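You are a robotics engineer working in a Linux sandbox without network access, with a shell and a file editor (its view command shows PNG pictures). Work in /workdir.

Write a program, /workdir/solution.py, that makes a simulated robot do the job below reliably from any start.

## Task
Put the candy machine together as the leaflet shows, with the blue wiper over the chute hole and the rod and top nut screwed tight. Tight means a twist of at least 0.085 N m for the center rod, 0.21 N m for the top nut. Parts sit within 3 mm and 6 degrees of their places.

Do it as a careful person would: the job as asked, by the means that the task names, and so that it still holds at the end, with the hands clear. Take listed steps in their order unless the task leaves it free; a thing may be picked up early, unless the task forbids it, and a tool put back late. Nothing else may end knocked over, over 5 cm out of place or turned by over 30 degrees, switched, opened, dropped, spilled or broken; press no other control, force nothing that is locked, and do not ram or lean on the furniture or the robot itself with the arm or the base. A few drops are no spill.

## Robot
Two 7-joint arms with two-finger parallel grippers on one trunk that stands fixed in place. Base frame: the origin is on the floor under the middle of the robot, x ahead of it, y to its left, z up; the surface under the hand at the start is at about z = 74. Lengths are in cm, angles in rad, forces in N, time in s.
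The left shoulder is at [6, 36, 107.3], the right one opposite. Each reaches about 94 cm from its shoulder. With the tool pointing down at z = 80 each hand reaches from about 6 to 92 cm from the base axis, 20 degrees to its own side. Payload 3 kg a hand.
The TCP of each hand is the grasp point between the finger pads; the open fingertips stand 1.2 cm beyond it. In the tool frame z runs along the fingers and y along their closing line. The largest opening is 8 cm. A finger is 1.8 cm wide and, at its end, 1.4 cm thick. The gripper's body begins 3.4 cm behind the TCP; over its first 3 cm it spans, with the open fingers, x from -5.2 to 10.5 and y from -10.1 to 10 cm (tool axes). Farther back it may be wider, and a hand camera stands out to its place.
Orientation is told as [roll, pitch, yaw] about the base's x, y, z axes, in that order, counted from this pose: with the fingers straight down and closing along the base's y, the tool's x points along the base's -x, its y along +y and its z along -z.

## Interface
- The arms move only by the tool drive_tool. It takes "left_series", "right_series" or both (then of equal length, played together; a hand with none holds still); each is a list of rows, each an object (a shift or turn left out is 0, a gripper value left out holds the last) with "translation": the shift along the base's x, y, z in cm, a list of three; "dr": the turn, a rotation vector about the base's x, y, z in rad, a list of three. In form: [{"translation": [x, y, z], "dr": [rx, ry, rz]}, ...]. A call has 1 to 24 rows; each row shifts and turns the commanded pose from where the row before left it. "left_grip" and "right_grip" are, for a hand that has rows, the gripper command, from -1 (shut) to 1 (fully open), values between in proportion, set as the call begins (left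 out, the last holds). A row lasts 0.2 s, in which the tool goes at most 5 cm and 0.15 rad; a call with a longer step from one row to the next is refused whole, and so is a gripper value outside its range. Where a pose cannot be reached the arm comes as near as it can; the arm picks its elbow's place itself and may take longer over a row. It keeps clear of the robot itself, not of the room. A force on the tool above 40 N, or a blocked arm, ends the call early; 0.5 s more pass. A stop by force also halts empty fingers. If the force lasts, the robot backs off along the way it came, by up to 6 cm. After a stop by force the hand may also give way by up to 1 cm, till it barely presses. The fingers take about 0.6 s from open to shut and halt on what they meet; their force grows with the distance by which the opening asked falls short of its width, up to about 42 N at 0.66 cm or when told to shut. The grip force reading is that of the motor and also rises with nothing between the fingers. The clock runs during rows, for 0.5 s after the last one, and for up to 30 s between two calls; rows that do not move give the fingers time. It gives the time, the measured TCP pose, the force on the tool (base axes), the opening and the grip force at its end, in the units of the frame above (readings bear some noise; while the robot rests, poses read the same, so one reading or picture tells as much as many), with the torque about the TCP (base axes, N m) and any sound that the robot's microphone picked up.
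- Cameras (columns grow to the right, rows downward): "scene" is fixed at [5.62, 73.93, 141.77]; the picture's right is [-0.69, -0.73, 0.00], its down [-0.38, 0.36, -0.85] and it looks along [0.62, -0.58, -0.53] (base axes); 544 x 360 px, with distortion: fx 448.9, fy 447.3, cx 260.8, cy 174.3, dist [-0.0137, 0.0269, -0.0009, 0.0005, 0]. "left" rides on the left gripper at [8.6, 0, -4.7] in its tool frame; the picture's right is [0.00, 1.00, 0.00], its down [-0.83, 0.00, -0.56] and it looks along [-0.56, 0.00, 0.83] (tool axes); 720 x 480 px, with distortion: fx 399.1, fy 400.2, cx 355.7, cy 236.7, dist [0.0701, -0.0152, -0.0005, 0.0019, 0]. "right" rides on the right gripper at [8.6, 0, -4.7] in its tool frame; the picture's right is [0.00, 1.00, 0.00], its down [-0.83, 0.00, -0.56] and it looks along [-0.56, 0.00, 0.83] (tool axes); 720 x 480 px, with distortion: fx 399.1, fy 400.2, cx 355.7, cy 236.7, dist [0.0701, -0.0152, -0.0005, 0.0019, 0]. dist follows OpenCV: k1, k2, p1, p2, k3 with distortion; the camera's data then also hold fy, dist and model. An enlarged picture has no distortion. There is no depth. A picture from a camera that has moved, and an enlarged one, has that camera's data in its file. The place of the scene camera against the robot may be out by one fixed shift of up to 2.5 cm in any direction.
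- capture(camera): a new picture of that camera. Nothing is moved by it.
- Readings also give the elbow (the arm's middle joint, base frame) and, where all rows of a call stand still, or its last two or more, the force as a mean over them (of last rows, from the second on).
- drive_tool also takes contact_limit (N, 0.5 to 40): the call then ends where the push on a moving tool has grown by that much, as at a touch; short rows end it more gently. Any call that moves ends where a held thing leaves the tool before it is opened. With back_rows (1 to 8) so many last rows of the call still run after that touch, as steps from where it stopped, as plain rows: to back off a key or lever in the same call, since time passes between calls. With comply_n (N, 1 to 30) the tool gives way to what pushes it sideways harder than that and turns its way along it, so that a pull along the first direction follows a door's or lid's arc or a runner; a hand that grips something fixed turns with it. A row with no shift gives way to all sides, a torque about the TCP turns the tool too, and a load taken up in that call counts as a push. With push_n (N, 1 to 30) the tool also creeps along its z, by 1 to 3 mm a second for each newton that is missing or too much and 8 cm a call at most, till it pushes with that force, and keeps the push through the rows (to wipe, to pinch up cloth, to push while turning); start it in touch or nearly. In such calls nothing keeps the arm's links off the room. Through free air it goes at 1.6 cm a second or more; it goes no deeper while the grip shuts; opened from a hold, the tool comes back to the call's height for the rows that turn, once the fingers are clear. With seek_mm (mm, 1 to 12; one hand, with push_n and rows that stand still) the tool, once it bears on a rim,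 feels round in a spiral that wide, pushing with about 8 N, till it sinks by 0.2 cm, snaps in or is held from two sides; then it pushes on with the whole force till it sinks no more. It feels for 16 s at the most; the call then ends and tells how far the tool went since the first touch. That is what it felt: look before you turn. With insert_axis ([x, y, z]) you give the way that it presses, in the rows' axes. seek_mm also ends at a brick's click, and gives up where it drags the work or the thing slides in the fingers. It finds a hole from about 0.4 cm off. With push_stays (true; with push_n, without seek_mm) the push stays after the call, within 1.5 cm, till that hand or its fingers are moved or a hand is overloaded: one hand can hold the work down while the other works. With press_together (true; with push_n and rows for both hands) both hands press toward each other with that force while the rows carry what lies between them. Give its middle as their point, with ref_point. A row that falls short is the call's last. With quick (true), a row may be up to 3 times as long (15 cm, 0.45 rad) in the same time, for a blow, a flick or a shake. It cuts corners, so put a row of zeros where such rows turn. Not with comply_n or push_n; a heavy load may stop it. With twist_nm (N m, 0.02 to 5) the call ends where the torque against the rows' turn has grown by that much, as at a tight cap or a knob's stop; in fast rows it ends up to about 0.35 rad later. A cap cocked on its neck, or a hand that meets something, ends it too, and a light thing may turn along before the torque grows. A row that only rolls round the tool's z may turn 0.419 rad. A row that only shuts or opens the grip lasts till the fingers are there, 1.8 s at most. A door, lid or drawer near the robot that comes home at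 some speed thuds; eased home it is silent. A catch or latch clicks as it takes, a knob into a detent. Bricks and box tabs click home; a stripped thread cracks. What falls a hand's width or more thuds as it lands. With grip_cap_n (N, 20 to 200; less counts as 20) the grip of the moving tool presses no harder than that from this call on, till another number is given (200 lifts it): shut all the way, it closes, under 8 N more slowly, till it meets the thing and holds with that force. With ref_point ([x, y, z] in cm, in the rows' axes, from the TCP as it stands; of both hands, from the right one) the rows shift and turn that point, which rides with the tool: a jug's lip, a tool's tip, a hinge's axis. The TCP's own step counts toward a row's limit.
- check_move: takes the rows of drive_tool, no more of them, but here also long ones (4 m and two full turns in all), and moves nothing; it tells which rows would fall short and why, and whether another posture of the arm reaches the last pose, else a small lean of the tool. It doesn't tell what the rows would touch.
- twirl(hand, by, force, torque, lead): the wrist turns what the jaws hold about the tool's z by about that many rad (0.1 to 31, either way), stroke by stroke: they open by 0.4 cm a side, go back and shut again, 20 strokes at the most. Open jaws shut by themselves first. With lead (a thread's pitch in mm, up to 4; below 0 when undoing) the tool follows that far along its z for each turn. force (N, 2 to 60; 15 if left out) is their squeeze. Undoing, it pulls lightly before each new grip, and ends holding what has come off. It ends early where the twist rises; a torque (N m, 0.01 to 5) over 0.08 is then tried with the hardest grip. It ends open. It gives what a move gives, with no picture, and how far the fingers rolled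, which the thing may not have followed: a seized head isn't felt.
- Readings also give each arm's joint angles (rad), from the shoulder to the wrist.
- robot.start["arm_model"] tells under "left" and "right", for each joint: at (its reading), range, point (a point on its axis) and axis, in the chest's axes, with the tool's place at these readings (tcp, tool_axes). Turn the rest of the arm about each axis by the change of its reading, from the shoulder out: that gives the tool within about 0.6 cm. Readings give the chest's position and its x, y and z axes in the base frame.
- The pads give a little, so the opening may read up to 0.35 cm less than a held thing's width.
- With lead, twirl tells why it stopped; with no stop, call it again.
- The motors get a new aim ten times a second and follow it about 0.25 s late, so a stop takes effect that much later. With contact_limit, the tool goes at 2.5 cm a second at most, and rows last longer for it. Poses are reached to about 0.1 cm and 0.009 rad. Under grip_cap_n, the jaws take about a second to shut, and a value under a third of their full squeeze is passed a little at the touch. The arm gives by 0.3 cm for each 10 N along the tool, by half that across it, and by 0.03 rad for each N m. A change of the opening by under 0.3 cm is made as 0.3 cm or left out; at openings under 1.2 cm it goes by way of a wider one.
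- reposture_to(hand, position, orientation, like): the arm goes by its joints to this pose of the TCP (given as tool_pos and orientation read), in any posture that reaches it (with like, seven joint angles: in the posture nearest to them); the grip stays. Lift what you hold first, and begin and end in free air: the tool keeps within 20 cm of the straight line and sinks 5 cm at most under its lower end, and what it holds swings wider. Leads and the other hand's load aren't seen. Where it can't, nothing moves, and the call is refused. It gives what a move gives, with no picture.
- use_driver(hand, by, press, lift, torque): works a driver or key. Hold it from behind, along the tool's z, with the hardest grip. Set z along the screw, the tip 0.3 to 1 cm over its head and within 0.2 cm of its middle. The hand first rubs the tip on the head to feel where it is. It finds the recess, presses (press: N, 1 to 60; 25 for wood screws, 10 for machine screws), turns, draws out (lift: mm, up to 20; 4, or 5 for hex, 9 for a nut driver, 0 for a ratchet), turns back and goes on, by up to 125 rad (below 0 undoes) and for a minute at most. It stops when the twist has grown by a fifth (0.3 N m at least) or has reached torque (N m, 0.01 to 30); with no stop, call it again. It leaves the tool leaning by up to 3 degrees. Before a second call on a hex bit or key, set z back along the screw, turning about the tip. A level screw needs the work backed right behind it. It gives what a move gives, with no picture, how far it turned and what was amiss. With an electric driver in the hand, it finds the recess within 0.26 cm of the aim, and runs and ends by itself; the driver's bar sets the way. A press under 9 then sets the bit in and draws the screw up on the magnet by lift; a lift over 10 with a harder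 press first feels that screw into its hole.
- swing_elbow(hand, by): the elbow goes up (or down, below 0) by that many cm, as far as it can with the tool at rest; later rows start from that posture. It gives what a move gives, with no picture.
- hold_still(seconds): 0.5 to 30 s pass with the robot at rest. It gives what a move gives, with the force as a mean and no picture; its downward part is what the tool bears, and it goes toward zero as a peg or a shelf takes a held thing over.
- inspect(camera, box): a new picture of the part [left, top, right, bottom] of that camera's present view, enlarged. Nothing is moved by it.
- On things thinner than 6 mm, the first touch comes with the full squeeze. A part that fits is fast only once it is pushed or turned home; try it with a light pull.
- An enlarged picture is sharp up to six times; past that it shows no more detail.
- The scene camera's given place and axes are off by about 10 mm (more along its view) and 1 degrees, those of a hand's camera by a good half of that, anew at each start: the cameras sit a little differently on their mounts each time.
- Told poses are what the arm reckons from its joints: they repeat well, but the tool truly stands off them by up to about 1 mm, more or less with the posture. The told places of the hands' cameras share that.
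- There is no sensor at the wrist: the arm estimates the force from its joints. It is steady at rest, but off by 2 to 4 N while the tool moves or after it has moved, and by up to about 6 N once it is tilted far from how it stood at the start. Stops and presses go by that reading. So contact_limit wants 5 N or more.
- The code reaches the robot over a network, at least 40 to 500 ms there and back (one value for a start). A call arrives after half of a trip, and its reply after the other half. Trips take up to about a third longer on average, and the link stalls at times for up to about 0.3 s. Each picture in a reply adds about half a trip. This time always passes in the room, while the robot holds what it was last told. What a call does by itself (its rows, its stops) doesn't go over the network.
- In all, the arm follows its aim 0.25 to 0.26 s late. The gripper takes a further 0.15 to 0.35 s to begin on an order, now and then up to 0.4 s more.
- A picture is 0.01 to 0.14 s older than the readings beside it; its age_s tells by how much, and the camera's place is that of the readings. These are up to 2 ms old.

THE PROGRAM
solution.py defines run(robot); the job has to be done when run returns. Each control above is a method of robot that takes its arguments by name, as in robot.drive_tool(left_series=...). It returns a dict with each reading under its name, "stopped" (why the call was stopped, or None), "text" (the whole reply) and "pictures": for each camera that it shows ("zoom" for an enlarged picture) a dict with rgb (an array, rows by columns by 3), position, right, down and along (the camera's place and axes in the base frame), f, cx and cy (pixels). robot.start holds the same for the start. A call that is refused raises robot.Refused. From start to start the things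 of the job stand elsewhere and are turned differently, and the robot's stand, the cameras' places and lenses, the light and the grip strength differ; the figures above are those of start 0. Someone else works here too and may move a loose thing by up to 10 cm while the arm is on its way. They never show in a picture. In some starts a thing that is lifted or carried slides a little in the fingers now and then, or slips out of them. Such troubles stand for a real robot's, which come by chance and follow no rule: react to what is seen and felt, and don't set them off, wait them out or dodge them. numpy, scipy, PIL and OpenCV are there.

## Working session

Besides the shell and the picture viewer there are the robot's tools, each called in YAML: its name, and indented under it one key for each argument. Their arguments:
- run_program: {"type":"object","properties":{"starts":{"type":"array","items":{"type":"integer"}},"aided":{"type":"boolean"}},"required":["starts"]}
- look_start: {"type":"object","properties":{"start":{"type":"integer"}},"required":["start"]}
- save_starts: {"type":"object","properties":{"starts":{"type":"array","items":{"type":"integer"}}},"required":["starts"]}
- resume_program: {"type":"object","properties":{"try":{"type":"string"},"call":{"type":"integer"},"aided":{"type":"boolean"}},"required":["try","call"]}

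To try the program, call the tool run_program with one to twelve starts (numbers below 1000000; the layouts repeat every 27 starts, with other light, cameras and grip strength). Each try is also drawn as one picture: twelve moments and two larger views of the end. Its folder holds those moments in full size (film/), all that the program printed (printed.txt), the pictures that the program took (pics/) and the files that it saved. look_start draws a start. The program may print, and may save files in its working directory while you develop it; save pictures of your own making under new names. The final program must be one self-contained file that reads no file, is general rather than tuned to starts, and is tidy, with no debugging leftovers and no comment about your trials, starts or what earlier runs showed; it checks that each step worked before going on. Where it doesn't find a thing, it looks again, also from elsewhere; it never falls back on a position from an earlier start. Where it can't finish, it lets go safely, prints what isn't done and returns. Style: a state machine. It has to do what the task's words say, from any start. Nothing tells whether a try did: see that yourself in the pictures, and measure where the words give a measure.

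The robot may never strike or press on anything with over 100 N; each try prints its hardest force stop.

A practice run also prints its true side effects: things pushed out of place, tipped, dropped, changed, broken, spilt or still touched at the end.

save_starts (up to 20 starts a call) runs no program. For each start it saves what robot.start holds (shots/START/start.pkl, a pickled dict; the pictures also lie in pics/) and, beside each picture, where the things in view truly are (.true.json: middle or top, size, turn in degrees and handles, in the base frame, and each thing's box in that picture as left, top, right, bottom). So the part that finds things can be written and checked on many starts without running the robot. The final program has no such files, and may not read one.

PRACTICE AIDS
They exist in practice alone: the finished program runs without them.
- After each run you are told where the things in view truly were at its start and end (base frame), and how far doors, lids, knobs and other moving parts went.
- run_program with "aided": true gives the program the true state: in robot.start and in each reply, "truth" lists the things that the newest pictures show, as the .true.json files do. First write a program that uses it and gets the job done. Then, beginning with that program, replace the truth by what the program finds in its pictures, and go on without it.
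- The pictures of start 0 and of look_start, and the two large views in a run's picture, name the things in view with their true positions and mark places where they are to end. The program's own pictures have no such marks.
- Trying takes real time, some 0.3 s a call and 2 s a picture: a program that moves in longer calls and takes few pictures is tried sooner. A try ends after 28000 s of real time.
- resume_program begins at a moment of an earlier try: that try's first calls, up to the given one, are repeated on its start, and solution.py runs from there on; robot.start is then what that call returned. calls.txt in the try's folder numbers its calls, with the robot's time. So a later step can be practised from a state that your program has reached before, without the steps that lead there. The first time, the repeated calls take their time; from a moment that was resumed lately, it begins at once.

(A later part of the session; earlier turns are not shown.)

```bash
cd /workdir; cat runs/011_start14/log.txt | cut -c1-230 | head -150; cat tools/truth.py; ls runs/011_start14 | head -20; ls runs/011_start14/film
```

```text
    l drive1 {'left_grip': 1.0} t=4 at [ 41.03  34.   112.31] w=8.00 F=[ 1.1 -0.4 -0.2] M=[0.2  0.13 0.03] off [0.04 0.   0.02] 
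    l drive1 {'left_grip': -0.7} t=6 at [ 41.03  34.   112.31] w=1.23 F=[ 1.1 -0.4 -0.2] M=[0.22 0.12 0.04] off [0.04 0.   0.02] 
    l drive1 {'left_grip': 0.0} t=9 at [ 41.03  34.   112.31] w=4.03 F=[ 1.4 -0.2  0. ] M=[0.18 0.14 0.03] off [0.04 0.   0.02] 
    l drive1 {'left_grip': 1.0} t=12 at [ 41.03  34.   112.31] w=8.00 F=[ 1.2 -0.3 -0.1] M=[0.18 0.14 0.04] off [0.04 0.   0.02] 
left cal 0.91 [ 8.794  0.042 -4.509]
    r drive1 {'right_grip': 1.0} t=15 at [ 40.99 -34.03 112.36] w=8.00 F=[-1.1  0.   0. ] M=[ 0.04 -0.18  0.21] off [ 0.   -0.03  0.07] 
    r drive1 {'right_grip': -0.7} t=18 at [ 41.   -34.03 112.35] w=1.22 F=[-1.1  0.2  0. ] M=[ 0.02 -0.16  0.2 ] off [ 0.01 -0.03  0.06] 
    r drive1 {'right_grip': 0.0} t=20 at [ 41.   -34.03 112.35] w=4.01 F=[-1.2  0.1 -0.1] M=[ 0.03 -0.18  0.21] off [ 0.01 -0.03  0.06] 
    r drive1 {'right_grip': 1.0} t=23 at [ 41.   -34.03 112.35] w=8.00 F=[-1.1  0.2  0. ] M=[ 0.01 -0.17  0.19] off [ 0.01 -0.03  0.06] 
right cal 0.92 [ 9.649  0.071 -5.678]
find_machine
measure_machine
    l go True [ 60.5  18.5 106.1] lean 4 yaw -45 off 0.11 swing 0 j=[ 0.4  0.1 -0.1  1.9 -0.   1.2 -0.5]
  search machine v[3] s=0.67 [73.887 10.294 73.882] lean 0.5@-22 yaw -179.8 d [-1.113  0.544 -0.118] r [0.2 0.5 4. ] (0.6s)
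    l go True [73.6 13.3 96.6] lean 4 yaw -120 off 0.11 swing 3 j=[ 0.3  0.6  0.1  1.5 -0.1  1.1 -1.7]
  refine machine v[3, 4] s=0.65 [73.93  10.247 73.882] lean 0.3@-5 yaw 180.0 d [ 0.043 -0.047  0.   ] r [ 0.   0.3 -0.3] (0.1s)
sweep
    l go True [ 41.   34.  112.3] lean 11 yaw -25 off 0.07 swing 1 j=[ 0.1 -0.5 -0.   2.4 -0.1  1.4 -0.3]
    r go True [ 66.8 -30.4 101.8] lean 14 yaw 30 off 0.10 swing 1 j=[ 0.1  0.4  0.   1.7 -0.1  1.3 -0.4]
    r go True [ 67.6  -8.4 101.8] lean 14 yaw 45 off 0.04 swing 6 j=[ 0.3  0.6  0.2  1.3 -0.2  1.5 -0.3]
    r go True [ 41.  -34.  112.3] lean 11 yaw 25 off 0.09 swing 0 j=[ 0.1 -0.5  0.   2.4 -0.1  1.4 -0.3]
    l go True [ 66.3  27.9 103.1] lean 14 yaw -30 off 0.06 swing 0 j=[ 0.2  0.4 -0.   1.7 -0.1  1.4 -0.3]
    l go True [ 65.8  49.6 103.1] lean 14 yaw -15 off 0.12 swing 3 j=[-0.1  0.4 -0.2  1.6 -0.1  1.4 -0.5]
find_leaflet
  search other v[5, 6, 7, 8] s=0.70 [84.922 10.883 73.964] lean 0.3@-45 yaw -179.4 d [0.491 0.641 0.081] r [0.2 0.2 0.6] (1.0s)
(-30.5, 22.5, -54.75, 65.0)
find_part wiper
    l go True [ 41.   34.  112.3] lean 11 yaw -25 off 0.15 swing 1 j=[ 0.1 -0.5 -0.   2.4 -0.1  1.4 -0.3]
    r go True [ 54.8 -30.5  95.5] lean 4 yaw 30 off 0.06 swing 0 j=[ 0.1  0.   0.   2.3 -0.   0.8 -0.4]
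    r go True [ 63.2 -32.4  95.5] lean 4 yaw 120 off 0.11 swing 1 j=[ 0.   0.2  0.1  2.1 -0.1  0.8 -1.9]
  recognise wiper v[9, 10] s=0.91 [ 60.6   -28.151  74.385] lean 16.8@177 yaw 25.9  (1.7s)
find_part lid
    r go True [ 41.  -34.  112.3] lean 11 yaw 25 off 0.16 swing 4 j=[-0.1 -0.5  0.1  2.4 -0.   1.4 -0.4]
    l go True [69.8 28.4 94.1] lean 4 yaw -30 off 0.20 swing 0 j=[ 0.1  0.5 -0.   1.8 -0.   1.  -0.4]
    l go True [77.1 30.4 94.1] lean 4 yaw -120 off 0.12 swing 8 j=[-0.1  0.6  0.2  1.5 -0.2  1.  -1.9]
  recognise lid v[11, 12] s=0.91 [74.452 25.725 74.747] lean 0.3@-50 yaw -5.5  (0.7s)
find_part globe
    l go True [ 75.4  53.6 106.5] lean 14 yaw -120 off 0.17 swing 4 j=[-0.3  0.4  0.1  1.5 -0.3  1.  -2.2]
    l go True [ 64.2  49.7 105.4] lean 4 yaw -0 off 0.17 swing 1 j=[-0.2  0.2 -0.1  1.8 -0.   1.2 -0.2]
  recognise globe v[13, 14] s=0.64 [72.928 49.829 74.695] lean 0.0@-31 yaw -1.1  (5.4s)
find_part dish
    l go True [53.  29.8 94. ] lean 4 yaw -15 off 0.25 swing 0 j=[ 0.   0.   0.1  2.4 -0.   0.8 -0.1]
    l go True [59.2 33.5 94. ] lean 4 yaw -105 off 0.19 swing 1 j=[-0.1  0.1  0.1  2.3 -0.1  0.7 -1.7]
  recognise dish v[15, 16] s=0.80 [58.778 28.326 74.52 ] lean 19.3@169 yaw -12.4  (3.0s)
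find_part wheel
    l go True [ 41.   34.  112.3] lean 11 yaw -25 off 0.27 swing 6 j=[-0.1 -0.5  0.2  2.4  0.   1.4 -0.4]
    r go True [58.5 -9.4 95.9] lean 4 yaw 45 off 0.13 swing 7 j=[ 0.1  0.3  0.4  2.  -0.2  1.  -0.2]
    r go True [ 41.  -34.  112.3] lean 11 yaw 25 off 0.16 swing 4 j=[-0.1 -0.5  0.1  2.4 -0.   1.4 -0.4]
    l go True [59.2  0.9 97.2] lean 4 yaw -60 off 0.25 swing 11 j=[ 0.2  0.4  0.5  1.8 -0.3  1.1 -0.3]
  recognise wheel v[17, 18] s=0.80 [62.564 -5.061 74.636] lean 10.5@180 yaw 10.6  (6.5s)
find_part gear
    l go True [ 57.1 -13.6  94. ] lean 4 yaw -75 off 0.26 swing 19 j=[ 0.4  0.7  0.5  1.4 -0.4  1.2 -0.3]
    l go True [ 41.   34.  112.3] lean 11 yaw -25 off 0.23 swing 5 j=[-0.1 -0.5  0.2  2.4  0.   1.4 -0.4]
    r go True [ 55.6 -21.3  92.7] lean 4 yaw 45 off 0.18 swing 2 j=[ 0.   0.1  0.3  2.3 -0.1  0.8 -0.4]
  recognise gear v[19, 20] s=0.76 [ 58.519 -17.778  73.855] lean 0.5@-0 yaw 21.5  (8.1s)
find_part rod
    r go True [ 70.9 -31.5 102. ] lean 4 yaw 30 off 0.10 swing 3 j=[-0.   0.4  0.1  1.7 -0.1  1.2 -0.4]
    r go True [ 80.7 -33.8 102. ] lean 4 yaw 120 off 0.20 swing 13 j=[-0.2  0.7  0.3  1.2 -0.3  1.2 -1.9]
  recognise rod v[21, 22] s=0.80 [ 77.416 -27.718  74.931] lean 0.2@-176 yaw -0.3  (4.7s)
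find_part nut
    r go True [ 81.2 -17.5  90.6] lean 4 yaw 105 off 0.25 swing 15 j=[ 0.1  0.9  0.3  1.1 -0.3  1.2 -1.4]
    r go True [ 77.2 -15.5  90.6] lean 4 yaw 15 off 0.14 swing 3 j=[ 0.2  0.8  0.1  1.2 -0.   1.2  0. ]
  recognise nut v[23, 24] s=0.93 [ 79.769 -14.456  74.91 ] lean 0.5@54 yaw 5.5  (5.0s)
STATE survey t 134.7 167.1
pick gear
    l drive1 {'left_grip': 0.0} t=173 at [ 40.83  34.   112.12] w=4.00 F=[0.2 1.4 1.3] M=[-0.12 -0.12  0.15] off [-0.16  0.   -0.17] 
    r drive1 {'right_grip': 0.0} t=175 at [ 77.08 -15.55  90.62] w=4.00 F=[-0.6 -0.1 -1.8] M=[ 0.   -0.12  0.13] off [-0.14 -0.06  0.01] 
    r drive13  t=178 at [ 40.81 -33.99 112.24] w=4.00 F=[ 0.2 -0.2  0. ] M=[ 0.04 -0.01  0.06] off [-0.18  0.01 -0.05] 
    r go True [ 41.  -34.  112.3] lean 11 yaw 25 off 0.19 swing 1 j=[ 0.1 -0.5  0.   2.4 -0.1  1.4 -0.3]
    l drive19  t=183 at [ 58.36 -17.8   82.78] w=4.00 F=[ 1.6 -0.2  1.8] M=[0.07 0.34 0.08] off [-0.24 -0.01 -0.18] 
    l swing_elbow {'by': 20} t=184 at [ 58.38 -17.76  82.74] w=4.00 F=[ 1.3 -0.2 -0.4] M=[0.14 0.22 0.06] stopped=None | []
    l drive1  t=184 at [ 58.57 -17.78  82.99] w=4.00 F=[ 1.  -0.4  1.7] M=[0.07 0.21 0.  ] off [-0.03  0.01  0.03] 
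    l go True [ 58.6 -17.8  83. ] lean 1 yaw -98 off 0.05 swing 16 j=[ 0.6  1.   0.3  1.2 -0.3  1.  -0.8]
  refine gear v[25] s=0.84 [ 58.489 -17.746  73.976] lean 0.5@-102 yaw 21.4 d [-0.03   0.032  0.121] r [ 0.5 -0.6 -0.1] (0.2s)
    l drive12 {'contact_limit': 7.0} t=189 at [ 58.52 -17.81  77.05] w=4.00 F=[ 1.2 -0.8  2.6] M=[0.06 0.03 0.14] off [ 0.04 -0.04 -0.03] 
    l drive1 {'left_grip': -1.0, 'grip_cap_n': 40} t=190 at [ 58.53 -17.8   77.04] w=2.15 F=[ 1.3 -0.6  2.8] M=[0.02 0.05 0.13] off [ 0.05 -0.03 -0.04] 
    l drive7 {'contact_limit': 15} t=192 at [ 58.53 -17.73  79.6 ] w=2.15 F=[ 1.  -0.4  0.2] M=[ 0.14  0.13 -0.14] off [0.05 0.04 0.02] 
    l drive3  t=193 at [ 58.46 -17.78  83.55] w=2.15 F=[ 0.9 -1.  -0.7] M=[ 0.26  0.15 -0.05] off [-0.02 -0.01 -0.03] 
  search gear v[26] s=0.85 [ 58.485 -17.77   80.498] lean 0.4@-106 yaw 21.3 d [ 0.042 -0.045  0.022] r [-0.1 -0.1 -0.1] (0.5s)
carry gear
    l drive13  t=198 at [74.   10.27 94.49] w=2.15 F=[ 0.9 -1.  -1.1] M=[0.18 0.09 0.1 ] off [0.07 0.02 0.06] 
    l go True [73.9 10.2 94.4] lean 0 yaw -120 off 0.09 swing 13 j=[ 0.1  0.7  0.3  1.4 -0.2  1.1 -1.6]
  search gear v[27] s=0.79 [73.985 10.226 91.431] lean 0.1@147 yaw 0.5 d [0.001 0.009 0.003] r [-0.   0.1  0.4] (0.5s)
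  refine machine v[28, 29] s=0.69 [74.041 10.24  74.018] lean 0.1@-121 yaw -179.9 d [ 0.111 -0.007  0.136] r [ 0.1 -0.   0.2] (0.3s)
seat [74.036 10.231 81.018] lean 0.1@-121 yaw 0.1
lower gear
    l drive4  t=204 at [73.98 10.13 91.07] w=2.15 F=[1.6 0.9 1. ] M=[0.   0.09 0.17] off [-0.05 -0.09  0.  ] 
    l drive5 {'contact_limit': 7.0} t=205 at [74.08 10.17 89.28] w=2.15 F=[2.6 0.2 0.9] M=[0.03 0.21 0.14] off [ 0.05 -0.05  0.01] 
    l drive1  t=206 at [74.07 10.17 89.23] w=2.15 F=[ 1.9 -0.2  0.7] M=[0.06 0.09 0.16] off [ 0.04 -0.05 -0.04] 
    l drive1  t=207 at [74.07 10.17 89.23] w=2.15 F=[ 1.7 -0.4  0.6] M=[0.08 0.1  0.14] off [ 0.06 -0.08 -0.06] 
    l drive1  t=207 at [73.98 10.25 89.34] w=2.15 F=[-0.1 -0.5 -0.2] M=[ 0.17 -0.09  0.04] off [-0.01 -0.03  0.03] 
    l drive1  t=208 at [74.04 10.2  89.26] w=2.15 F=[ 0.6  0.7 -0.3] M=[-0.02  0.02  0.04] off [ 0.02 -0.06 -0.01] 
    l drive8 {'contact_limit': 7.0} t=210 at [74.02 10.19 88.46] w=2.15 F=[1.2 0.3 0.8] M=[ 0.06 -0.05  0.17] off [ 0.   -0.07 -0.01] 
    l drive14 {'contact_limit': 7.0} t=214 at [74.03 10.23 84.27] w=2.15 F=[1.3 1.3 2.5] M=[-0.17 -0.03  0.15] off [ 0.01 -0.03 -0.  ] 
    l drive15 {'contact_limit': 7.0} t=217 at [74.04 10.23 84.07] w=2.15 F=[1.1 0.  1.8] M=[ 0.13 -0.07  0.13] off [ 0.02 -0.03  0.5 ] stopped in row 14 (left hand): the force on the tool changed by as much as was asked; the comma
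depth 0.0029715082289385464
let_go gear
    l drive1 {'left_grip': -0.19999999999999996} t=218 at [74.04 10.23 84.06] w=3.25 F=[ 1.3 -0.4  1.3] M=[ 0.12 -0.04  0.12] off [ 0.    0.   -0.01] 
    l drive6  t=220 at [74.05 10.22 90.01] w=3.25 F=[ 1.3 -0.7 -0.3] M=[ 0.09  0.2  -0.14] off [-0.01 -0.   -0.06] 
check_seat gear
  refine gear v[30] s=0.86 [74.057 10.27  81.034] lean 0.0@-109 yaw -0.4 d [0.011 0.031 0.012] r [ 0.   0.1 -0.3] (0.2s)
rel [-0.127 -0.023  7.152] lean 0.0@71 yaw 179.7
STATE gear t 220.7 178.1
pick wheel
    l drive1 {'left_grip': 0.375} t=222 at [74.05 10.2  90.01] w=5.54 F=[ 1.2 -0.8 -0.2] M=[ 0.08  0.18 -0.13] off [-0.01 -0.02 -0.06] 
    r drive1 {'right_grip': 0.375} t=223 at [ 40.85 -33.97 112.23] w=5.50 F=[-0.2 -1.   0.8] M=[0.05 0.06 0.16] off [-0.14  0.03 -0.06] 
    l drive10  t=227 at [60.95 -4.94 83.12] w=5.54 F=[ 2.4 -0.1  0.3] M=[0.05 0.29 0.14] off [-0.03  0.03 -0.07] 
    l go True [61.  -5.  83.2] lean 15 yaw -94 off 0.08 swing 8 j=[ 0.6  0.7  0.1  1.7 -0.5  0.8 -0.6]
  refine wheel v[31] s=0.93 [62.529 -5.021 74.8  ] lean 10.5@-179 yaw 10.8 d [-0.035  0.041  0.164] r [ 0.2 -0.   0.2] (0.2s)
    l drive12 {'contact_limit': 7.0} t=231 at [62.02 -4.97 77.41] w=5.54 F=[1.1 0.8 1. ] M=[-0.19  0.19  0.09] off [-0.02  0.06 -0.04] 
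    l drive1 {'left_grip': -1.0, 'grip_cap_n': 40} t=232 at [62.02 -4.97 77.4 ] w=3.59 F=[1.  1.2 1.1] M=[-0.2   0.21  0.1 ] off [-0.02  0.06 -0.05] 
    l drive7 {'contact_limit': 15} t=234 at [62.01 -4.99 79.89] w=3.59 F=[ 1.4  1.3 -0.2] M=[-0.06  0.17 -0.06] off [-0.03  0.04 -0.06] 
    l drive3  t=235 at [62.04 -4.9  83.88] w=3.59 F=[ 0.7  0.6 -0.4] M=[ 0.06  0.16 -0.09] off [ 0.    0.13 -0.07] 
  search wheel v[32] s=0.88 [62.517 -5.023 81.263] lean 10.5@179 yaw 11.0 d [-0.032 -0.043  0.003] r [-0.3  0.   0.1] (0.4s)
carry wheel
    l drive20  t=241 at [73.87 10.21 93.88] w=3.59 F=[ 1.6 -0.2 -0.2] M=[-0.02  0.19  0.01] off [ 0.02 -0.02 -0.15] 
    l go True [73.8 10.2 94. ] lean 10 yaw 14 off 0.16 swing 1 j=[ 0.4  0.8 -0.   1.2  0.1  1.3  0.5]
  search wheel v[33] s=0.73 [73.901 10.212 91.278] lean 0.6@-3 yaw 119.6 d [-0.025 -0.004 -0.012] r [-0.   0.7  0.1] (0.4s)
  refine machine v[34, 35] s=0.67 [73.934 10.193 73.98 ] lean 0.1@56 yaw -179.8 d [ 0.004 -0.054  0.098] r [-0.   0.   0.2] (0.2s)
seat [73.939 10.2   81.78 ] lean 0.1@56 yaw 119.8
lower wheel
    l drive4  t=247 at [73.9  10.19 90.5 ] w=3.59 F=[ 1.1 -1.   0.4] M=[0.17 0.15 0.2 ] off [ 0.05  0.01 -0.14] 
    l drive10 {'contact_limit': 7.0} t=249 at [73.88 10.16 86.66] w=3.59 F=[0.3 0.  0.4] M=[0.14 0.09 0.08] off [ 0.03 -0.02 -0.08] 
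    l drive1  t=250 at [73.88 10.16 86.64] w=3.59 F=[0.2 0.  0.2] M=[0.15 0.07 0.09] off [ 0.03 -0.02 -0.1 ] 
    l drive1  t=251 at [73.88 10.16 86.64] w=3.59 F=[0.4 0.  0.4] M=[0.14 0.1  0.09] off [ 0.05 -0.03 -0.16] 
    l drive1  t=252 at [73.91 10.16 86.75] w=3.59 F=[ 0.5 -0.7  0.2] M=[ 0.18  0.13 -0.01] off [ 0.1  -0.05 -0.11] 
    l drive1  t=252 at [73.84 10.26 86.76] w=3.59 F=[0.4 1.  0.5] M=[0.   0.04 0.03] off [ 0.06  0.04 -0.1 ] 
    l drive1  t=253 at [73.76 10.17 86.72] w=3.59 F=[0.8 1.1 0.4] M=[0.04 0.09 0.04] off [-0.02 -0.   -0.13] 
    l drive1  t=254 at [73.83 10.18 86.72] w=3.59 F=[ 1.2  0.2 -0.3] M=[0.06 0.1  0.01] off [-0.01  0.   -0.14] 
    l drive8 {'contact_limit': 7.0} t=256 at [73.8  10.15 85.94] w=3.59 F=[2.1 0.4 0.6] M=[-0.07  0.21  0.14] off [-0.04 -0.03 -0.12] 
    l drive5 {'contact_limit': 7.0} t=258 at [73.85 10.14 84.71] w=3.59 F=[0.4 1.  0.9] M=[-0.05  0.09  0.11] off [ 0.01 -0.04 -0.05] 
    l drive15 {'contact_limit': 7.0} t=261 at [73.88 10.19 84.47] w=3.58 F=[1.1 0.7 2.6] M=[-0.04  0.15  0.12] off [0.04 0.01 0.41] stopped in row 12 (left hand): the force on the tool changed by as much as was asked; the commande
depth 0.028564029617854203
let_go wheel
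    l drive1 {'left_grip': 0.17500000000000004} t=262 at [73.88 10.2  84.46] w=4.67 F=[1.2 0.8 2.2] M=[-0.05  0.14  0.11] off [ 0.    0.01 -0.01] 
    l drive7  t=264 at [73.84 10.17 90.47] w=4.67 F=[0.  0.1 0.2] M=[-0.04  0.03 -0.05] off [-0.03 -0.04  0.  ] 
check_seat wheel
  refine wheel v[36] s=0.92 [73.918 10.189 81.851] lean 0.4@15 yaw 120.5 d [-0.057 -0.022  0.042] r [-0.1  0.5  0.5] (0.2s)
rel [0.012 0.058 7.969] lean 0.4@-165 yaw -59.5
STATE wheel t 264.8 223.3
pick wiper
    l drive1 {'left_grip': 0.10000000000000009} t=266 at [73.84 10.17 90.48] w=4.38 F=[-0.1  0.2  0.4] M=[-0.06  0.02 -0.04] off [-0.03 -0.04  0.01] 
    r drive1 {'right_grip': 0.10000000000000009} t=268 at [ 40.86 -33.96 112.26] w=4.40 F=[ 0.4 -1.3 -0.1] M=[0.03 0.23 0.03] off [-0.13  0.04 -0.03] 
    l drive13  t=271 at [ 40.97  33.92 112.26] w=4.38 F=[ 1.7 -1.3 -0.4] M=[ 0.23  0.14 -0.02] off [-0.02 -0.08 -0.03] 
    l go True [ 41.   34.  112.3] lean 11 yaw -25 off 0.09 swing 3 j=[ 0.2 -0.5 -0.1  2.4 -0.1  1.4 -0.3]
    r drive12  t=274 at [ 59.71 -27.75  82.39] w=4.40 F=[1.2 0.1 0.3] M=[-0.02  0.08  0.3 ] off [-0.19 -0.02 -0.09] 
    r go True [ 59.9 -27.7  82.5] lean 5 yaw 9 off 0.21 swing 2 j=[ 0.1  0.4  0.1  2.2 -0.2  0.6  0.1]
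  refine wiper v[37] s=0.92 [ 60.568 -28.167  74.372] lean 16.4@178 yaw 25.3 d [-0.032 -0.016 -0.013] r [ 0.4  0.4 -0.4] (0.1s)
    r drive13 {'contact_limit': 7.0} t=279 at [ 59.73 -28.12  76.43] w=4.40 F=[ 1.5  0.4 -0.6] M=[-0.18  0.14  0.21] off [-0.22  0.02 -0.05] 
    r drive1 {'right_grip': -1.0, 'grip_cap_n': 40} t=280 at [ 59.73 -28.16  76.4 ] w=2.49 F=[ 1.1  0.3 -0.4] M=[-0.17  0.09  0.23] off [-0.22 -0.02 -0.08] 
import json,pickle,glob
def truth(s):
    T={}
    for f in glob.glob(f'/workdir/shots/{s}/pics/*.true.json'):
        for t in json.load(open(f))['things']: T[t['name']]=t
    return T
calls.txt
f003_search.pkl
f004_refine.pkl
f008_search.pkl
f010_recognise.pkl
f012_recognise.pkl
f014_recognise.pkl
f016_recognise.pkl
f018_recognise.pkl
f020_recognise.pkl
f022_recognise.pkl
f024_recognise.pkl
f025_refine.pkl
f026_search.pkl
f027_search.pkl
f029_refine.pkl
f030_refine.pkl
f031_refine.pkl
f032_search.pkl
f033_search.pkl
00_0s.png
01_18s.png
02_40s.png
03_59s.png
04_79s.png
05_103s.png
06_128s.png
07_173s.png
08_204s.png
09_244s.png
10_308s.png
11_345s.png
```

View /workdir/start0/pics/000_scene.png

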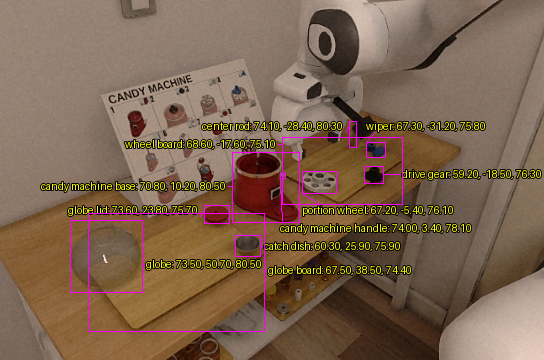

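```bash
cd /workdir; sed -n 150,200p runs/011_start14/log.txt | cut -c1-200; echo; cat runs/014_start14/log.txt | cut -c1-260 | tail -22; tail -30 runs/016_start14/log.txt | cut -c1-220; ls runs/014_start14
```

```text
    r drive1 {'right_grip': -1.0, 'grip_cap_n': 40} t=280 at [ 59.73 -28.16  76.4 ] w=2.49 F=[ 1.1  0.3 -0.4] M=[-0.17  0.09  0.23] off [-0.22 -0.02 -0.08] 
    r drive7 {'contact_limit': 15} t=282 at [ 59.75 -28.16  78.89] w=2.49 F=[ 2.  -0.7 -1.4] M=[-0.12  0.28  0.  ] off [-0.2  -0.02 -0.09] 
    r drive3  t=284 at [ 59.68 -28.16  82.94] w=2.49 F=[-0.3 -0.9 -2.1] M=[-0.08 -0.04 -0.12] off [-0.27 -0.02 -0.04] 
  search wiper v[38] s=0.91 [ 60.494 -28.15   80.954] lean 16.4@176 yaw 25.2 d [-0.046  0.039  0.071] r [-0.3  0.1 -0.1] (0.3s)
carry wiper
    r drive26  t=292 at [73.82 10.19 93.39] w=2.49 F=[1.9 1.1 1.1] M=[-0.16  0.23  0.03] off [-0.3   0.   -0.12] 
    r swing_elbow {'by': 20} t=293 at [73.87 10.14 93.43] w=2.49 F=[2.2 1.3 1.2] M=[-0.16  0.47 -0.04] stopped=None | []
    r drive1  t=293 at [74.06 10.19 93.54] w=2.49 F=[1.4 0.9 0.4] M=[-0.16  0.34 -0.1 ] off [-0.06  0.    0.03] 
    r go True [74.1 10.2 93.5] lean 20 yaw 165 off 0.07 swing 17 j=[ 0.5  1.   0.2  1.  -0.6  1.  -2. ]
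  search wiper v[39] s=0.87 [73.864 10.219 91.404] lean 0.4@52 yaw -179.7 d [ 0.001 -0.014  0.003] r [-0.2 -0.1  0.1] (0.3s)
  refine machine v[40, 41] s=0.84 [73.993 10.178 74.06 ] lean 0.0@137 yaw -180.0 d [ 0.063 -0.069  0.178] r [-0. -0.  0.] (0.2s)
seat [73.988 10.183 84.26 ] lean 0.0@137 yaw -180.0
lower wiper
    r drive4  t=299 at [74.12 10.15 90.15] w=2.49 F=[ 0.4 -0.2 -0.1] M=[0.01 0.14 0.24] off [-0.06  0.02 -0.04] 
    r drive5 {'contact_limit': 7.0} t=300 at [74.14 10.18 88.44] w=2.49 F=[ 0.3 -0.6 -0.6] M=[0.03 0.04 0.31] off [-0.04  0.05  0.05] 
    r drive1  t=301 at [74.15 10.16 88.39] w=2.49 F=[ 0.5 -0.7 -0.7] M=[0.03 0.05 0.27] off [-0.03  0.03  0.  ] 
    r drive1  t=302 at [74.15 10.16 88.39] w=2.49 F=[ 0.6 -0.5 -0.6] M=[0.   0.03 0.27] off [-0.05  0.04  0.01] 
    r drive1  t=303 at [74.15 10.16 88.39] w=2.49 F=[ 0.5 -0.6 -0.7] M=[0.03 0.05 0.25] off [-0.07  0.06  0.01] 
    r drive1  t=303 at [74.22 10.05 88.4 ] w=2.49 F=[ 0.8 -0.3 -0.5] M=[-0.04  0.05  0.19] off [-0.02 -0.04  0.02] 
    r drive1  t=304 at [74.15 10.16 88.4 ] w=2.49 F=[ 1.   0.1 -1.1] M=[-0.09  0.02  0.19] off [-0.07  0.02  0.03] 
    r drive1  t=305 at [74.15 10.16 88.4 ] w=2.49 F=[ 1.  -0.1 -1.1] M=[-0.05  0.    0.2 ] off [-0.09  0.04  0.03] 
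    r drive1  t=306 at [74.23 10.07 88.42] w=2.49 F=[ 0.8  0.1 -0.7] M=[-0.05  0.06  0.22] off [-0.03 -0.03  0.06] 
    r drive8 {'contact_limit': 7.0} t=308 at [74.2  10.11 87.54] w=2.49 F=[ 0.3  0.5 -0.6] M=[-0.01  0.    0.24] off [-0.06  0.01 -0.02] 
    r drive4 {'contact_limit': 7.0} t=309 at [74.22 10.11 86.58] w=2.49 F=[-1.2  0.6 -1.2] M=[-0.11 -0.17  0.19] off [-0.04  0.01 -0.02] 
    r drive15 {'contact_limit': 7.0} t=312 at [74.23 10.15 86.4 ] w=2.49 F=[0.1 0.7 0. ] M=[-0.09 -0.06  0.11] off [-0.03  0.05  0.5 ] stopped in row 13 (right hand): the force on the tool changed by 
depth 0.013288021870579314
let_go wiper
    r drive1 {'right_grip': -0.09999999999999998} t=314 at [74.17 10.09 86.4 ] w=3.59 F=[ 0.3  0.8 -0.9] M=[-0.15 -0.03 -0.01] off [-0.06 -0.06  0.  ] 
    r drive6  t=315 at [74.13 10.09 92.39] w=3.59 F=[ 0.4 -0.5 -1.4] M=[0.03 0.04 0.09] off [-0.11 -0.09 -0.01] 
check_seat wiper
  refine wiper v[42] s=0.83 [73.93  10.193 84.152] lean 0.1@-65 yaw -179.1 d [-0.103 -0.006 -0.122] r [0.1 0.1 0.6] (0.1s)
rel [ 0.001  0.054 10.269] lean 0.1@116 yaw 1.0
STATE wiper t 271.4 316.3
pick rod
    l drive1 {'left_grip': -0.19999999999999996} t=318 at [ 40.98  33.93 112.29] w=3.18 F=[ 1.5  0.1 -1. ] M=[0.03 0.2  0.01] off [-0.01 -0.07  0.  ] 
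    r drive1 {'right_grip': -0.19999999999999996} t=319 at [74.13 10.1  92.37] w=3.19 F=[ 0.2 -0.5 -1.2] M=[0.06 0.03 0.08] off [-0.11 -0.08 -0.03] 
    r drive19  t=324 at [ 77.33 -27.79  88.87] w=3.19 F=[ 1.2 -1.   1. ] M=[0.06 0.19 0.15] off [-0.05 -0.08  0.04] 
    r go True [ 77.4 -27.7  88.8] lean 20 yaw 60 off 0.10 swing 2 j=[ 0.2  0.9 -0.1  1.2 -0.2  1.3 -0.8]
  refine rod v[43] s=0.82 [ 77.362 -27.728  74.89 ] lean 0.1@178 yaw -0.3 d [-0.053 -0.01  -0.041] r [-0.  0. -0.] (0.1s)
    r drive13 {'contact_limit': 7.0} t=328 at [ 77.39 -27.81  82.88] w=3.19 F=[ 0.2 -1.1  2.9] M=[ 0.13 -0.01  0.2 ] off [ 0.05 -0.08  0.09] 
    r drive1 {'right_grip': -1.0, 'grip_cap_n': 40} t=329 at [ 77.39 -27.8   82.9 ] w=1.35 F=[ 0.2 -0.7  3.1] M=[ 0.08 -0.04  0.15] off [ 0.05 -0.07  0.11] 
    r drive7 {'contact_limit': 15} t=331 at [ 77.4  -27.82  85.36] w=1.34 F=[-0.2 -0.8  0.5] M=[ 0.03  0.05 -0.02] off [ 0.06 -0.09  0.07] 
    r drive3  t=332 at [ 77.4  -27.84  89.34] w=1.34 F=[-0.3 -2.  -1. ] M=[ 0.05  0.05 -0.11] off [ 0.06 -0.11  0.05] 
  search rod v[44] s=0.91 [ 77.532 -27.698  81.272] lean 0.6@-147 yaw -4.9 d [ 0.15   0.04  -0.088] r [ 0.4 -0.3 -4.6] (0.2s)
carry rod
    r drive22  t=339 at [74.08 10.2  99.51] w=1.34 F=[-0.3  0.  -2.1] M=[-0.14  0.09  0.  ] off [ 0.06 -0.05  0.05] 
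    r swing_elbow {'by': 20} t=340 at [74.17 10.21 99.56] w=1.34 F=[ 0.5  0.5 -1.6] M=[-0.15  0.13  0.15] stopped=None | []
    r drive1  t=341 at [74.02 10.2  99.42] w=1.34 F=[ 1.2  0.4 -1.4] M=[-0.06  0.12  0.2 ] off [-0.   -0.05 -0.04] 
    r go True [74.  10.2 99.5] lean 20 yaw -175 off 0.06 swing 2 j=[ 0.6  0.8 -0.   1.1 -0.2  0.9 -2.5]
  search rod v[45] s=0.87 [73.923 10.177 91.332] lean 0.2@69 yaw 118.4 d [0.02  0.003 0.001] r [ 0.  -0.1 -1.5] (0.3s)
  refine machine v[46, 47] s=0.82 [73.993 10.192 74.066] lean 0.0@-114 yaw 179.7 d [ 0.062 -0.055  0.184] r [ 0.  -0.  -0.3] (0.2s)

    l drive1  t=385 at [73.88 10.32 94.64] w=3.18 F=[1.7 0.  0.1] M=[0.08 0.21 0.12] off [-0.05  0.05  0.07] 
    l drive1  t=386 at [73.87 10.32 94.64] w=3.18 F=[ 1.7 -0.1  0.3] M=[0.09 0.22 0.14] off [-0.09  0.08  0.12] 
    l drive1  t=386 at [73.94 10.23 94.52] w=3.18 F=[ 1.8  0.4 -0.2] M=[0.03 0.24 0.15] off [-0.06  0.02  0.04] 
    l drive1  t=387 at [73.94 10.23 94.53] w=3.18 F=[2.1 0.5 0. ] M=[0.   0.26 0.18] off [-0.06  0.    0.02] 
    l drive1  t=388 at [73.94 10.23 94.53] w=3.18 F=[ 1.9  0.6 -0.1] M=[0.   0.25 0.16] off [-0.05 -0.02 -0.  ] 
    l drive1  t=389 at [73.95 10.24 94.66] w=3.18 F=[ 0.9  0.4 -0.3] M=[0.02 0.15 0.11] off [-0.04 -0.04  0.1 ] 
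    l drive1  t=389 at [73.85 10.33 94.53] w=3.18 F=[ 2.1 -0.2  0.7] M=[0.08 0.2  0.19] off [-0.13  0.04  0.03] 
  refine rod v[2] s=0.81 [73.985 10.19  86.508] lean 0.1@155 yaw 74.2 d [ 0.018 -0.02  -0.06 ] r [0.4 0.1 0. ] (0.0s)
STATE ready t 390.5 375.9
    l twirl {'by': 6.28, 'force': 15, 'lead': 1.0, 'torque': 0.07} t=420 at [74.   10.16 94.47] w=2.23 F=[ 2.3 -0.3  1. ] M=[0.18 0.29 0.08] stopped=None | ['fingers rolled: 6.283', 'strokes: 4']
  refine rod v[3] s=0.85 [73.967 10.216 86.528] lean 0.7@-60 yaw 74.2 d [-0.018  0.026  0.021] r [ 0.7  0.5 -0. ] (0.0s)
  refine machine v[4, 5] s=0.60 [73.959 10.189 73.97 ] lean 0.1@-62 yaw -179.9 d [ 0.029 -0.058  0.088] r [0.1 0.  0.1] (0.3s)
    l twirl {'by': 12.5, 'force': 15, 'lead': 1.0, 'torque': 0.07} t=480 at [73.98 10.17 94.37] w=2.23 F=[0.9 1.4 0.9] M=[-0.05  0.1   0.13] stopped=None | ['fingers rolled: 12.497', 'strokes: 6']
  refine rod v[6] s=0.86 [73.958 10.177 86.316] lean 0.8@-53 yaw 74.2 d [-0.009 -0.039 -0.213] r [ 0.   0.1 -0. ] (0.0s)
  refine machine v[7, 8] s=0.60 [73.952 10.182 73.976] lean 0.2@-87 yaw 178.9 d [ 0.021 -0.066  0.094] r [ 0.2  0.  -1. ] (0.3s)
    l twirl {'by': 12.5, 'force': 15, 'lead': 1.0, 'torque': 0.07} t=538 at [73.98 10.18 94.17] w=2.23 F=[ 0.8  0.3 -1.3] M=[0.14 0.14 0.06] stopped=None | ['fingers rolled: 12.497', 'strokes: 6']
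  refine rod v[9] s=0.82 [73.973 10.182 86.172] lean 0.5@-47 yaw 74.2 d [ 0.015  0.006 -0.144] r [-0.3 -0.2 -0. ] (0.0s)
  refine machine v[10, 11] s=0.60 [73.988 10.171 73.987] lean 0.2@-77 yaw -180.0 d [ 0.057 -0.076  0.105] r [0.1 0.  0. ] (0.3s)
    l twirl {'by': 12.5, 'force': 15, 'lead': 1.0, 'torque': 0.07} t=571 at [73.99 10.16 94.08] w=2.23 F=[1.3 0.4 0.1] M=[-0.02  0.08  0.04] stopped=the twist at the wrist rose to the torque asked for | ['fingers rolled: 4.555', 'strokes: 4', 'stopped: the twi
  refine rod v[12] s=0.89 [73.997 10.171 86.036] lean 0.6@-115 yaw 74.2 d [ 0.024 -0.012 -0.135] r [ 0.2 -0.6 -0. ] (0.0s)
  refine machine v[13, 14] s=0.61 [73.997 10.182 73.987] lean 0.1@-98 yaw 179.0 d [ 0.067 -0.065  0.105] r [ 0.1 -0.  -1. ] (0.3s)
STATE turned t 574.0 375.9
    l drive4  t=682 at [74.04 10.21 94.14] w=2.32 F=[0.2 0.9 0.1] M=[-0.06  0.07  0.07] off [0.04 0.04 0.06] 
    l drive1 {'left_grip': -1.0, 'grip_cap_n': 200} t=684 at [74.02 10.15 94.12] w=1.32 F=[ 0.3 -0.5  0.5] M=[0.02 0.18 0.07] off [ 0.02 -0.02  0.04] 
turn -1.2 step 0.05 {'twist_nm': 0.3} -> -1.10 Mz=0.15 F=[ 1.  -0.3 -1.2] 
    l drive1 {'left_grip': -0.42500000000000004} t=691 at [74.   10.22 94.08] w=2.34 F=[ 0.8 -1.8  0.1] M=[ 0.24  0.05 -0.01] off [0.   0.05 0.  ] 
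[('center rod', 123.0, [74.0, 10.1, 91.5]), ('candy machin', -90.0, [70.8, 10.2, 80.5])]
    l drive1  t=692 at [73.99 10.23 94.09] w=2.34 F=[ 1.   0.9 -0.1] M=[0.   0.01 0.06] off [-0.01  0.06  0.01] 
    l drive1 {'left_grip': -1.0, 'grip_cap_n': 200} t=693 at [73.98 10.14 94.08] w=1.34 F=[ 2.4 -0.2  0. ] M=[ 0.05  0.04 -0.02] off [-0.02 -0.03  0.  ] 
turn 0.7 step 0.04 {'twist_nm': 0.05} -> 0.01 Mz=0.19 F=[0.4 0.8 0.9] stopped in row 2 (left hand): the torque grew by the amount asked; the commanded pose is n
    l drive1 {'left_grip': -0.42500000000000004} t=695 at [73.99 10.13 94.08] w=2.34 F=[0.4 0.9 0.8] M=[ 0.05 -0.13  0.02] off [0. 0. 0.] 
[('center rod', 123.0, [74.0, 10.1, 91.5]), ('candy machin', -90.0, [70.8, 10.2, 80.5])]
    l drive1  t=696 at [73.99 10.14 94.09] w=2.34 F=[0.3 1.2 0. ] M=[ 0.02 -0.1   0.04] off [-0.01 -0.03  0.01] 
    l drive1 {'left_grip': -1.0, 'grip_cap_n': 200} t=697 at [73.99 10.16 94.06] w=1.34 F=[ 2.  -0.1  0.6] M=[0.21 0.02 0.09] off [-0.01 -0.01 -0.02] 
turn 0.7 step 0.04 {'twist_nm': 0.085} -> 0.01 Mz=0.19 F=[2.5 0.4 1. ] stopped in row 2 (left hand): the torque grew by the amount asked; the commanded pose is n
    l drive1 {'left_grip': -0.42500000000000004} t=699 at [73.99 10.14 94.06] w=2.34 F=[2.4 0.7 1.1] M=[0.09 0.22 0.06] off [0.01 0.01 0.  ] 
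[('center rod', 123.0, [74.0, 10.1, 91.5]), ('candy machin', -90.0, [70.8, 10.2, 80.5])]
    l drive1  t=700 at [74.07 10.22 94.07] w=2.34 F=[ 0.8 -0.5  0.6] M=[0.12 0.06 0.07] off [ 0.07  0.05 -0.01] 
    l drive1 {'left_grip': -1.0, 'grip_cap_n': 200} t=701 at [74.   10.14 94.06] w=1.34 F=[ 1.2 -0.9  0.6] M=[0.2  0.13 0.1 ] off [ 0.   -0.03 -0.02] 
turn 0.7 step 0.04 {'twist_nm': 0.12} -> 0.06 Mz=0.16 F=[1.9 0.7 0.1] stopped in row 3 (left hand): the torque grew by the amount asked; the commanded pose is n
    l drive1 {'left_grip': -0.42500000000000004} t=703 at [74.02 10.19 94.06] w=2.33 F=[2.1 0.8 0. ] M=[-0.13  0.19  0.02] off [0. 0. 0.] 
[('center rod', 123.0, [74.0, 10.1, 91.5]), ('candy machin', -90.0, [70.8, 10.2, 80.5])]
    l drive1  t=704 at [74.01 10.17 94.08] w=2.33 F=[ 1.1  0.8 -0.1] M=[-0.25  0.18  0.04] off [0.01 0.   0.  ] 
    l drive1 {'left_grip': -1.0, 'grip_cap_n': 200} t=705 at [74.01 10.17 94.07] w=1.34 F=[ 1.2  0.7 -0.1] M=[-0.27  0.16  0.04] off [ 0.01  0.   -0.01] 
turn 0.7 step 0.04 {'twist_nm': 0.16} -> 0.24 Mz=0.05 F=[ 0.1  0.2 -0.5] stopped in row 8 (left hand): the torque grew by the amount asked; the commanded pose is n
    l drive1 {'left_grip': -0.42500000000000004} t=709 at [74.02 10.2  94.06] w=2.32 F=[ 0.5  0.4 -0.5] M=[ 0.06  0.08 -0.05] off [0.   0.   0.01] 
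[('center rod', 125.0, [74.0, 10.1, 91.5]), ('candy machin', -90.0, [70.8, 10.2, 80.5])]
    l drive2  t=710 at [73.99 10.15 94.06] w=2.32 F=[1.2 0.  0.7] M=[0.01 0.26 0.08] off [-0.01 -0.02 -0.02] 
    l drive1 {'left_grip': -1.0, 'grip_cap_n': 200} t=711 at [74.01 10.17 94.06] w=1.34 F=[ 1.9 -0.2  0.9] M=[0.01 0.26 0.07] off [ 0.01  0.   -0.02] 
turn 0.7 step 0.04 {'twist_nm': 0.2} -> 0.22 Mz=0.16 F=[ 1.5 -0.2  1.1] stopped in row 8 (left hand): the torque grew by the amount asked; the commanded pose is n
    l drive1 {'left_grip': -0.42500000000000004} t=715 at [74.02 10.22 94.05] w=2.32 F=[1.  0.1 1.3] M=[0.11 0.07 0.03] off [0.   0.01 0.  ] 
[('center rod', 124.0, [74.0, 10.1, 91.5]), ('candy machin', -90.0, [70.8, 10.2, 80.5])]
calls.txt
f001_refine.pkl
f002_refine.pkl
f003_refine.pkl
f005_refine.pkl
f006_refine.pkl
f008_refine.pkl
f009_refine.pkl
f011_refine.pkl
f012_refine.pkl
f014_refine.pkl
film
film.png
k001_rod.jpg
k002_rod.jpg
k003_rod.jpg
k004_machine.jpg
k005_machine.jpg
k006_rod.jpg
k007_machine.jpg
k008_machine.jpg
k009_rod.jpg
k010_machine.jpg
k011_machine.jpg
k012_rod.jpg
k013_machine.jpg
k014_machine.jpg
log.txt
pics
printed.txt
ready.state
solution.py
turned.state
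v001.pkl
v002.pkl
v003.pkl
v004.pkl
v005.pkl
v006.pkl
v007.pkl
v008.pkl
v009.pkl
v010.pkl
v011.pkl
v012.pkl
v013.pkl
v014.pkl
```

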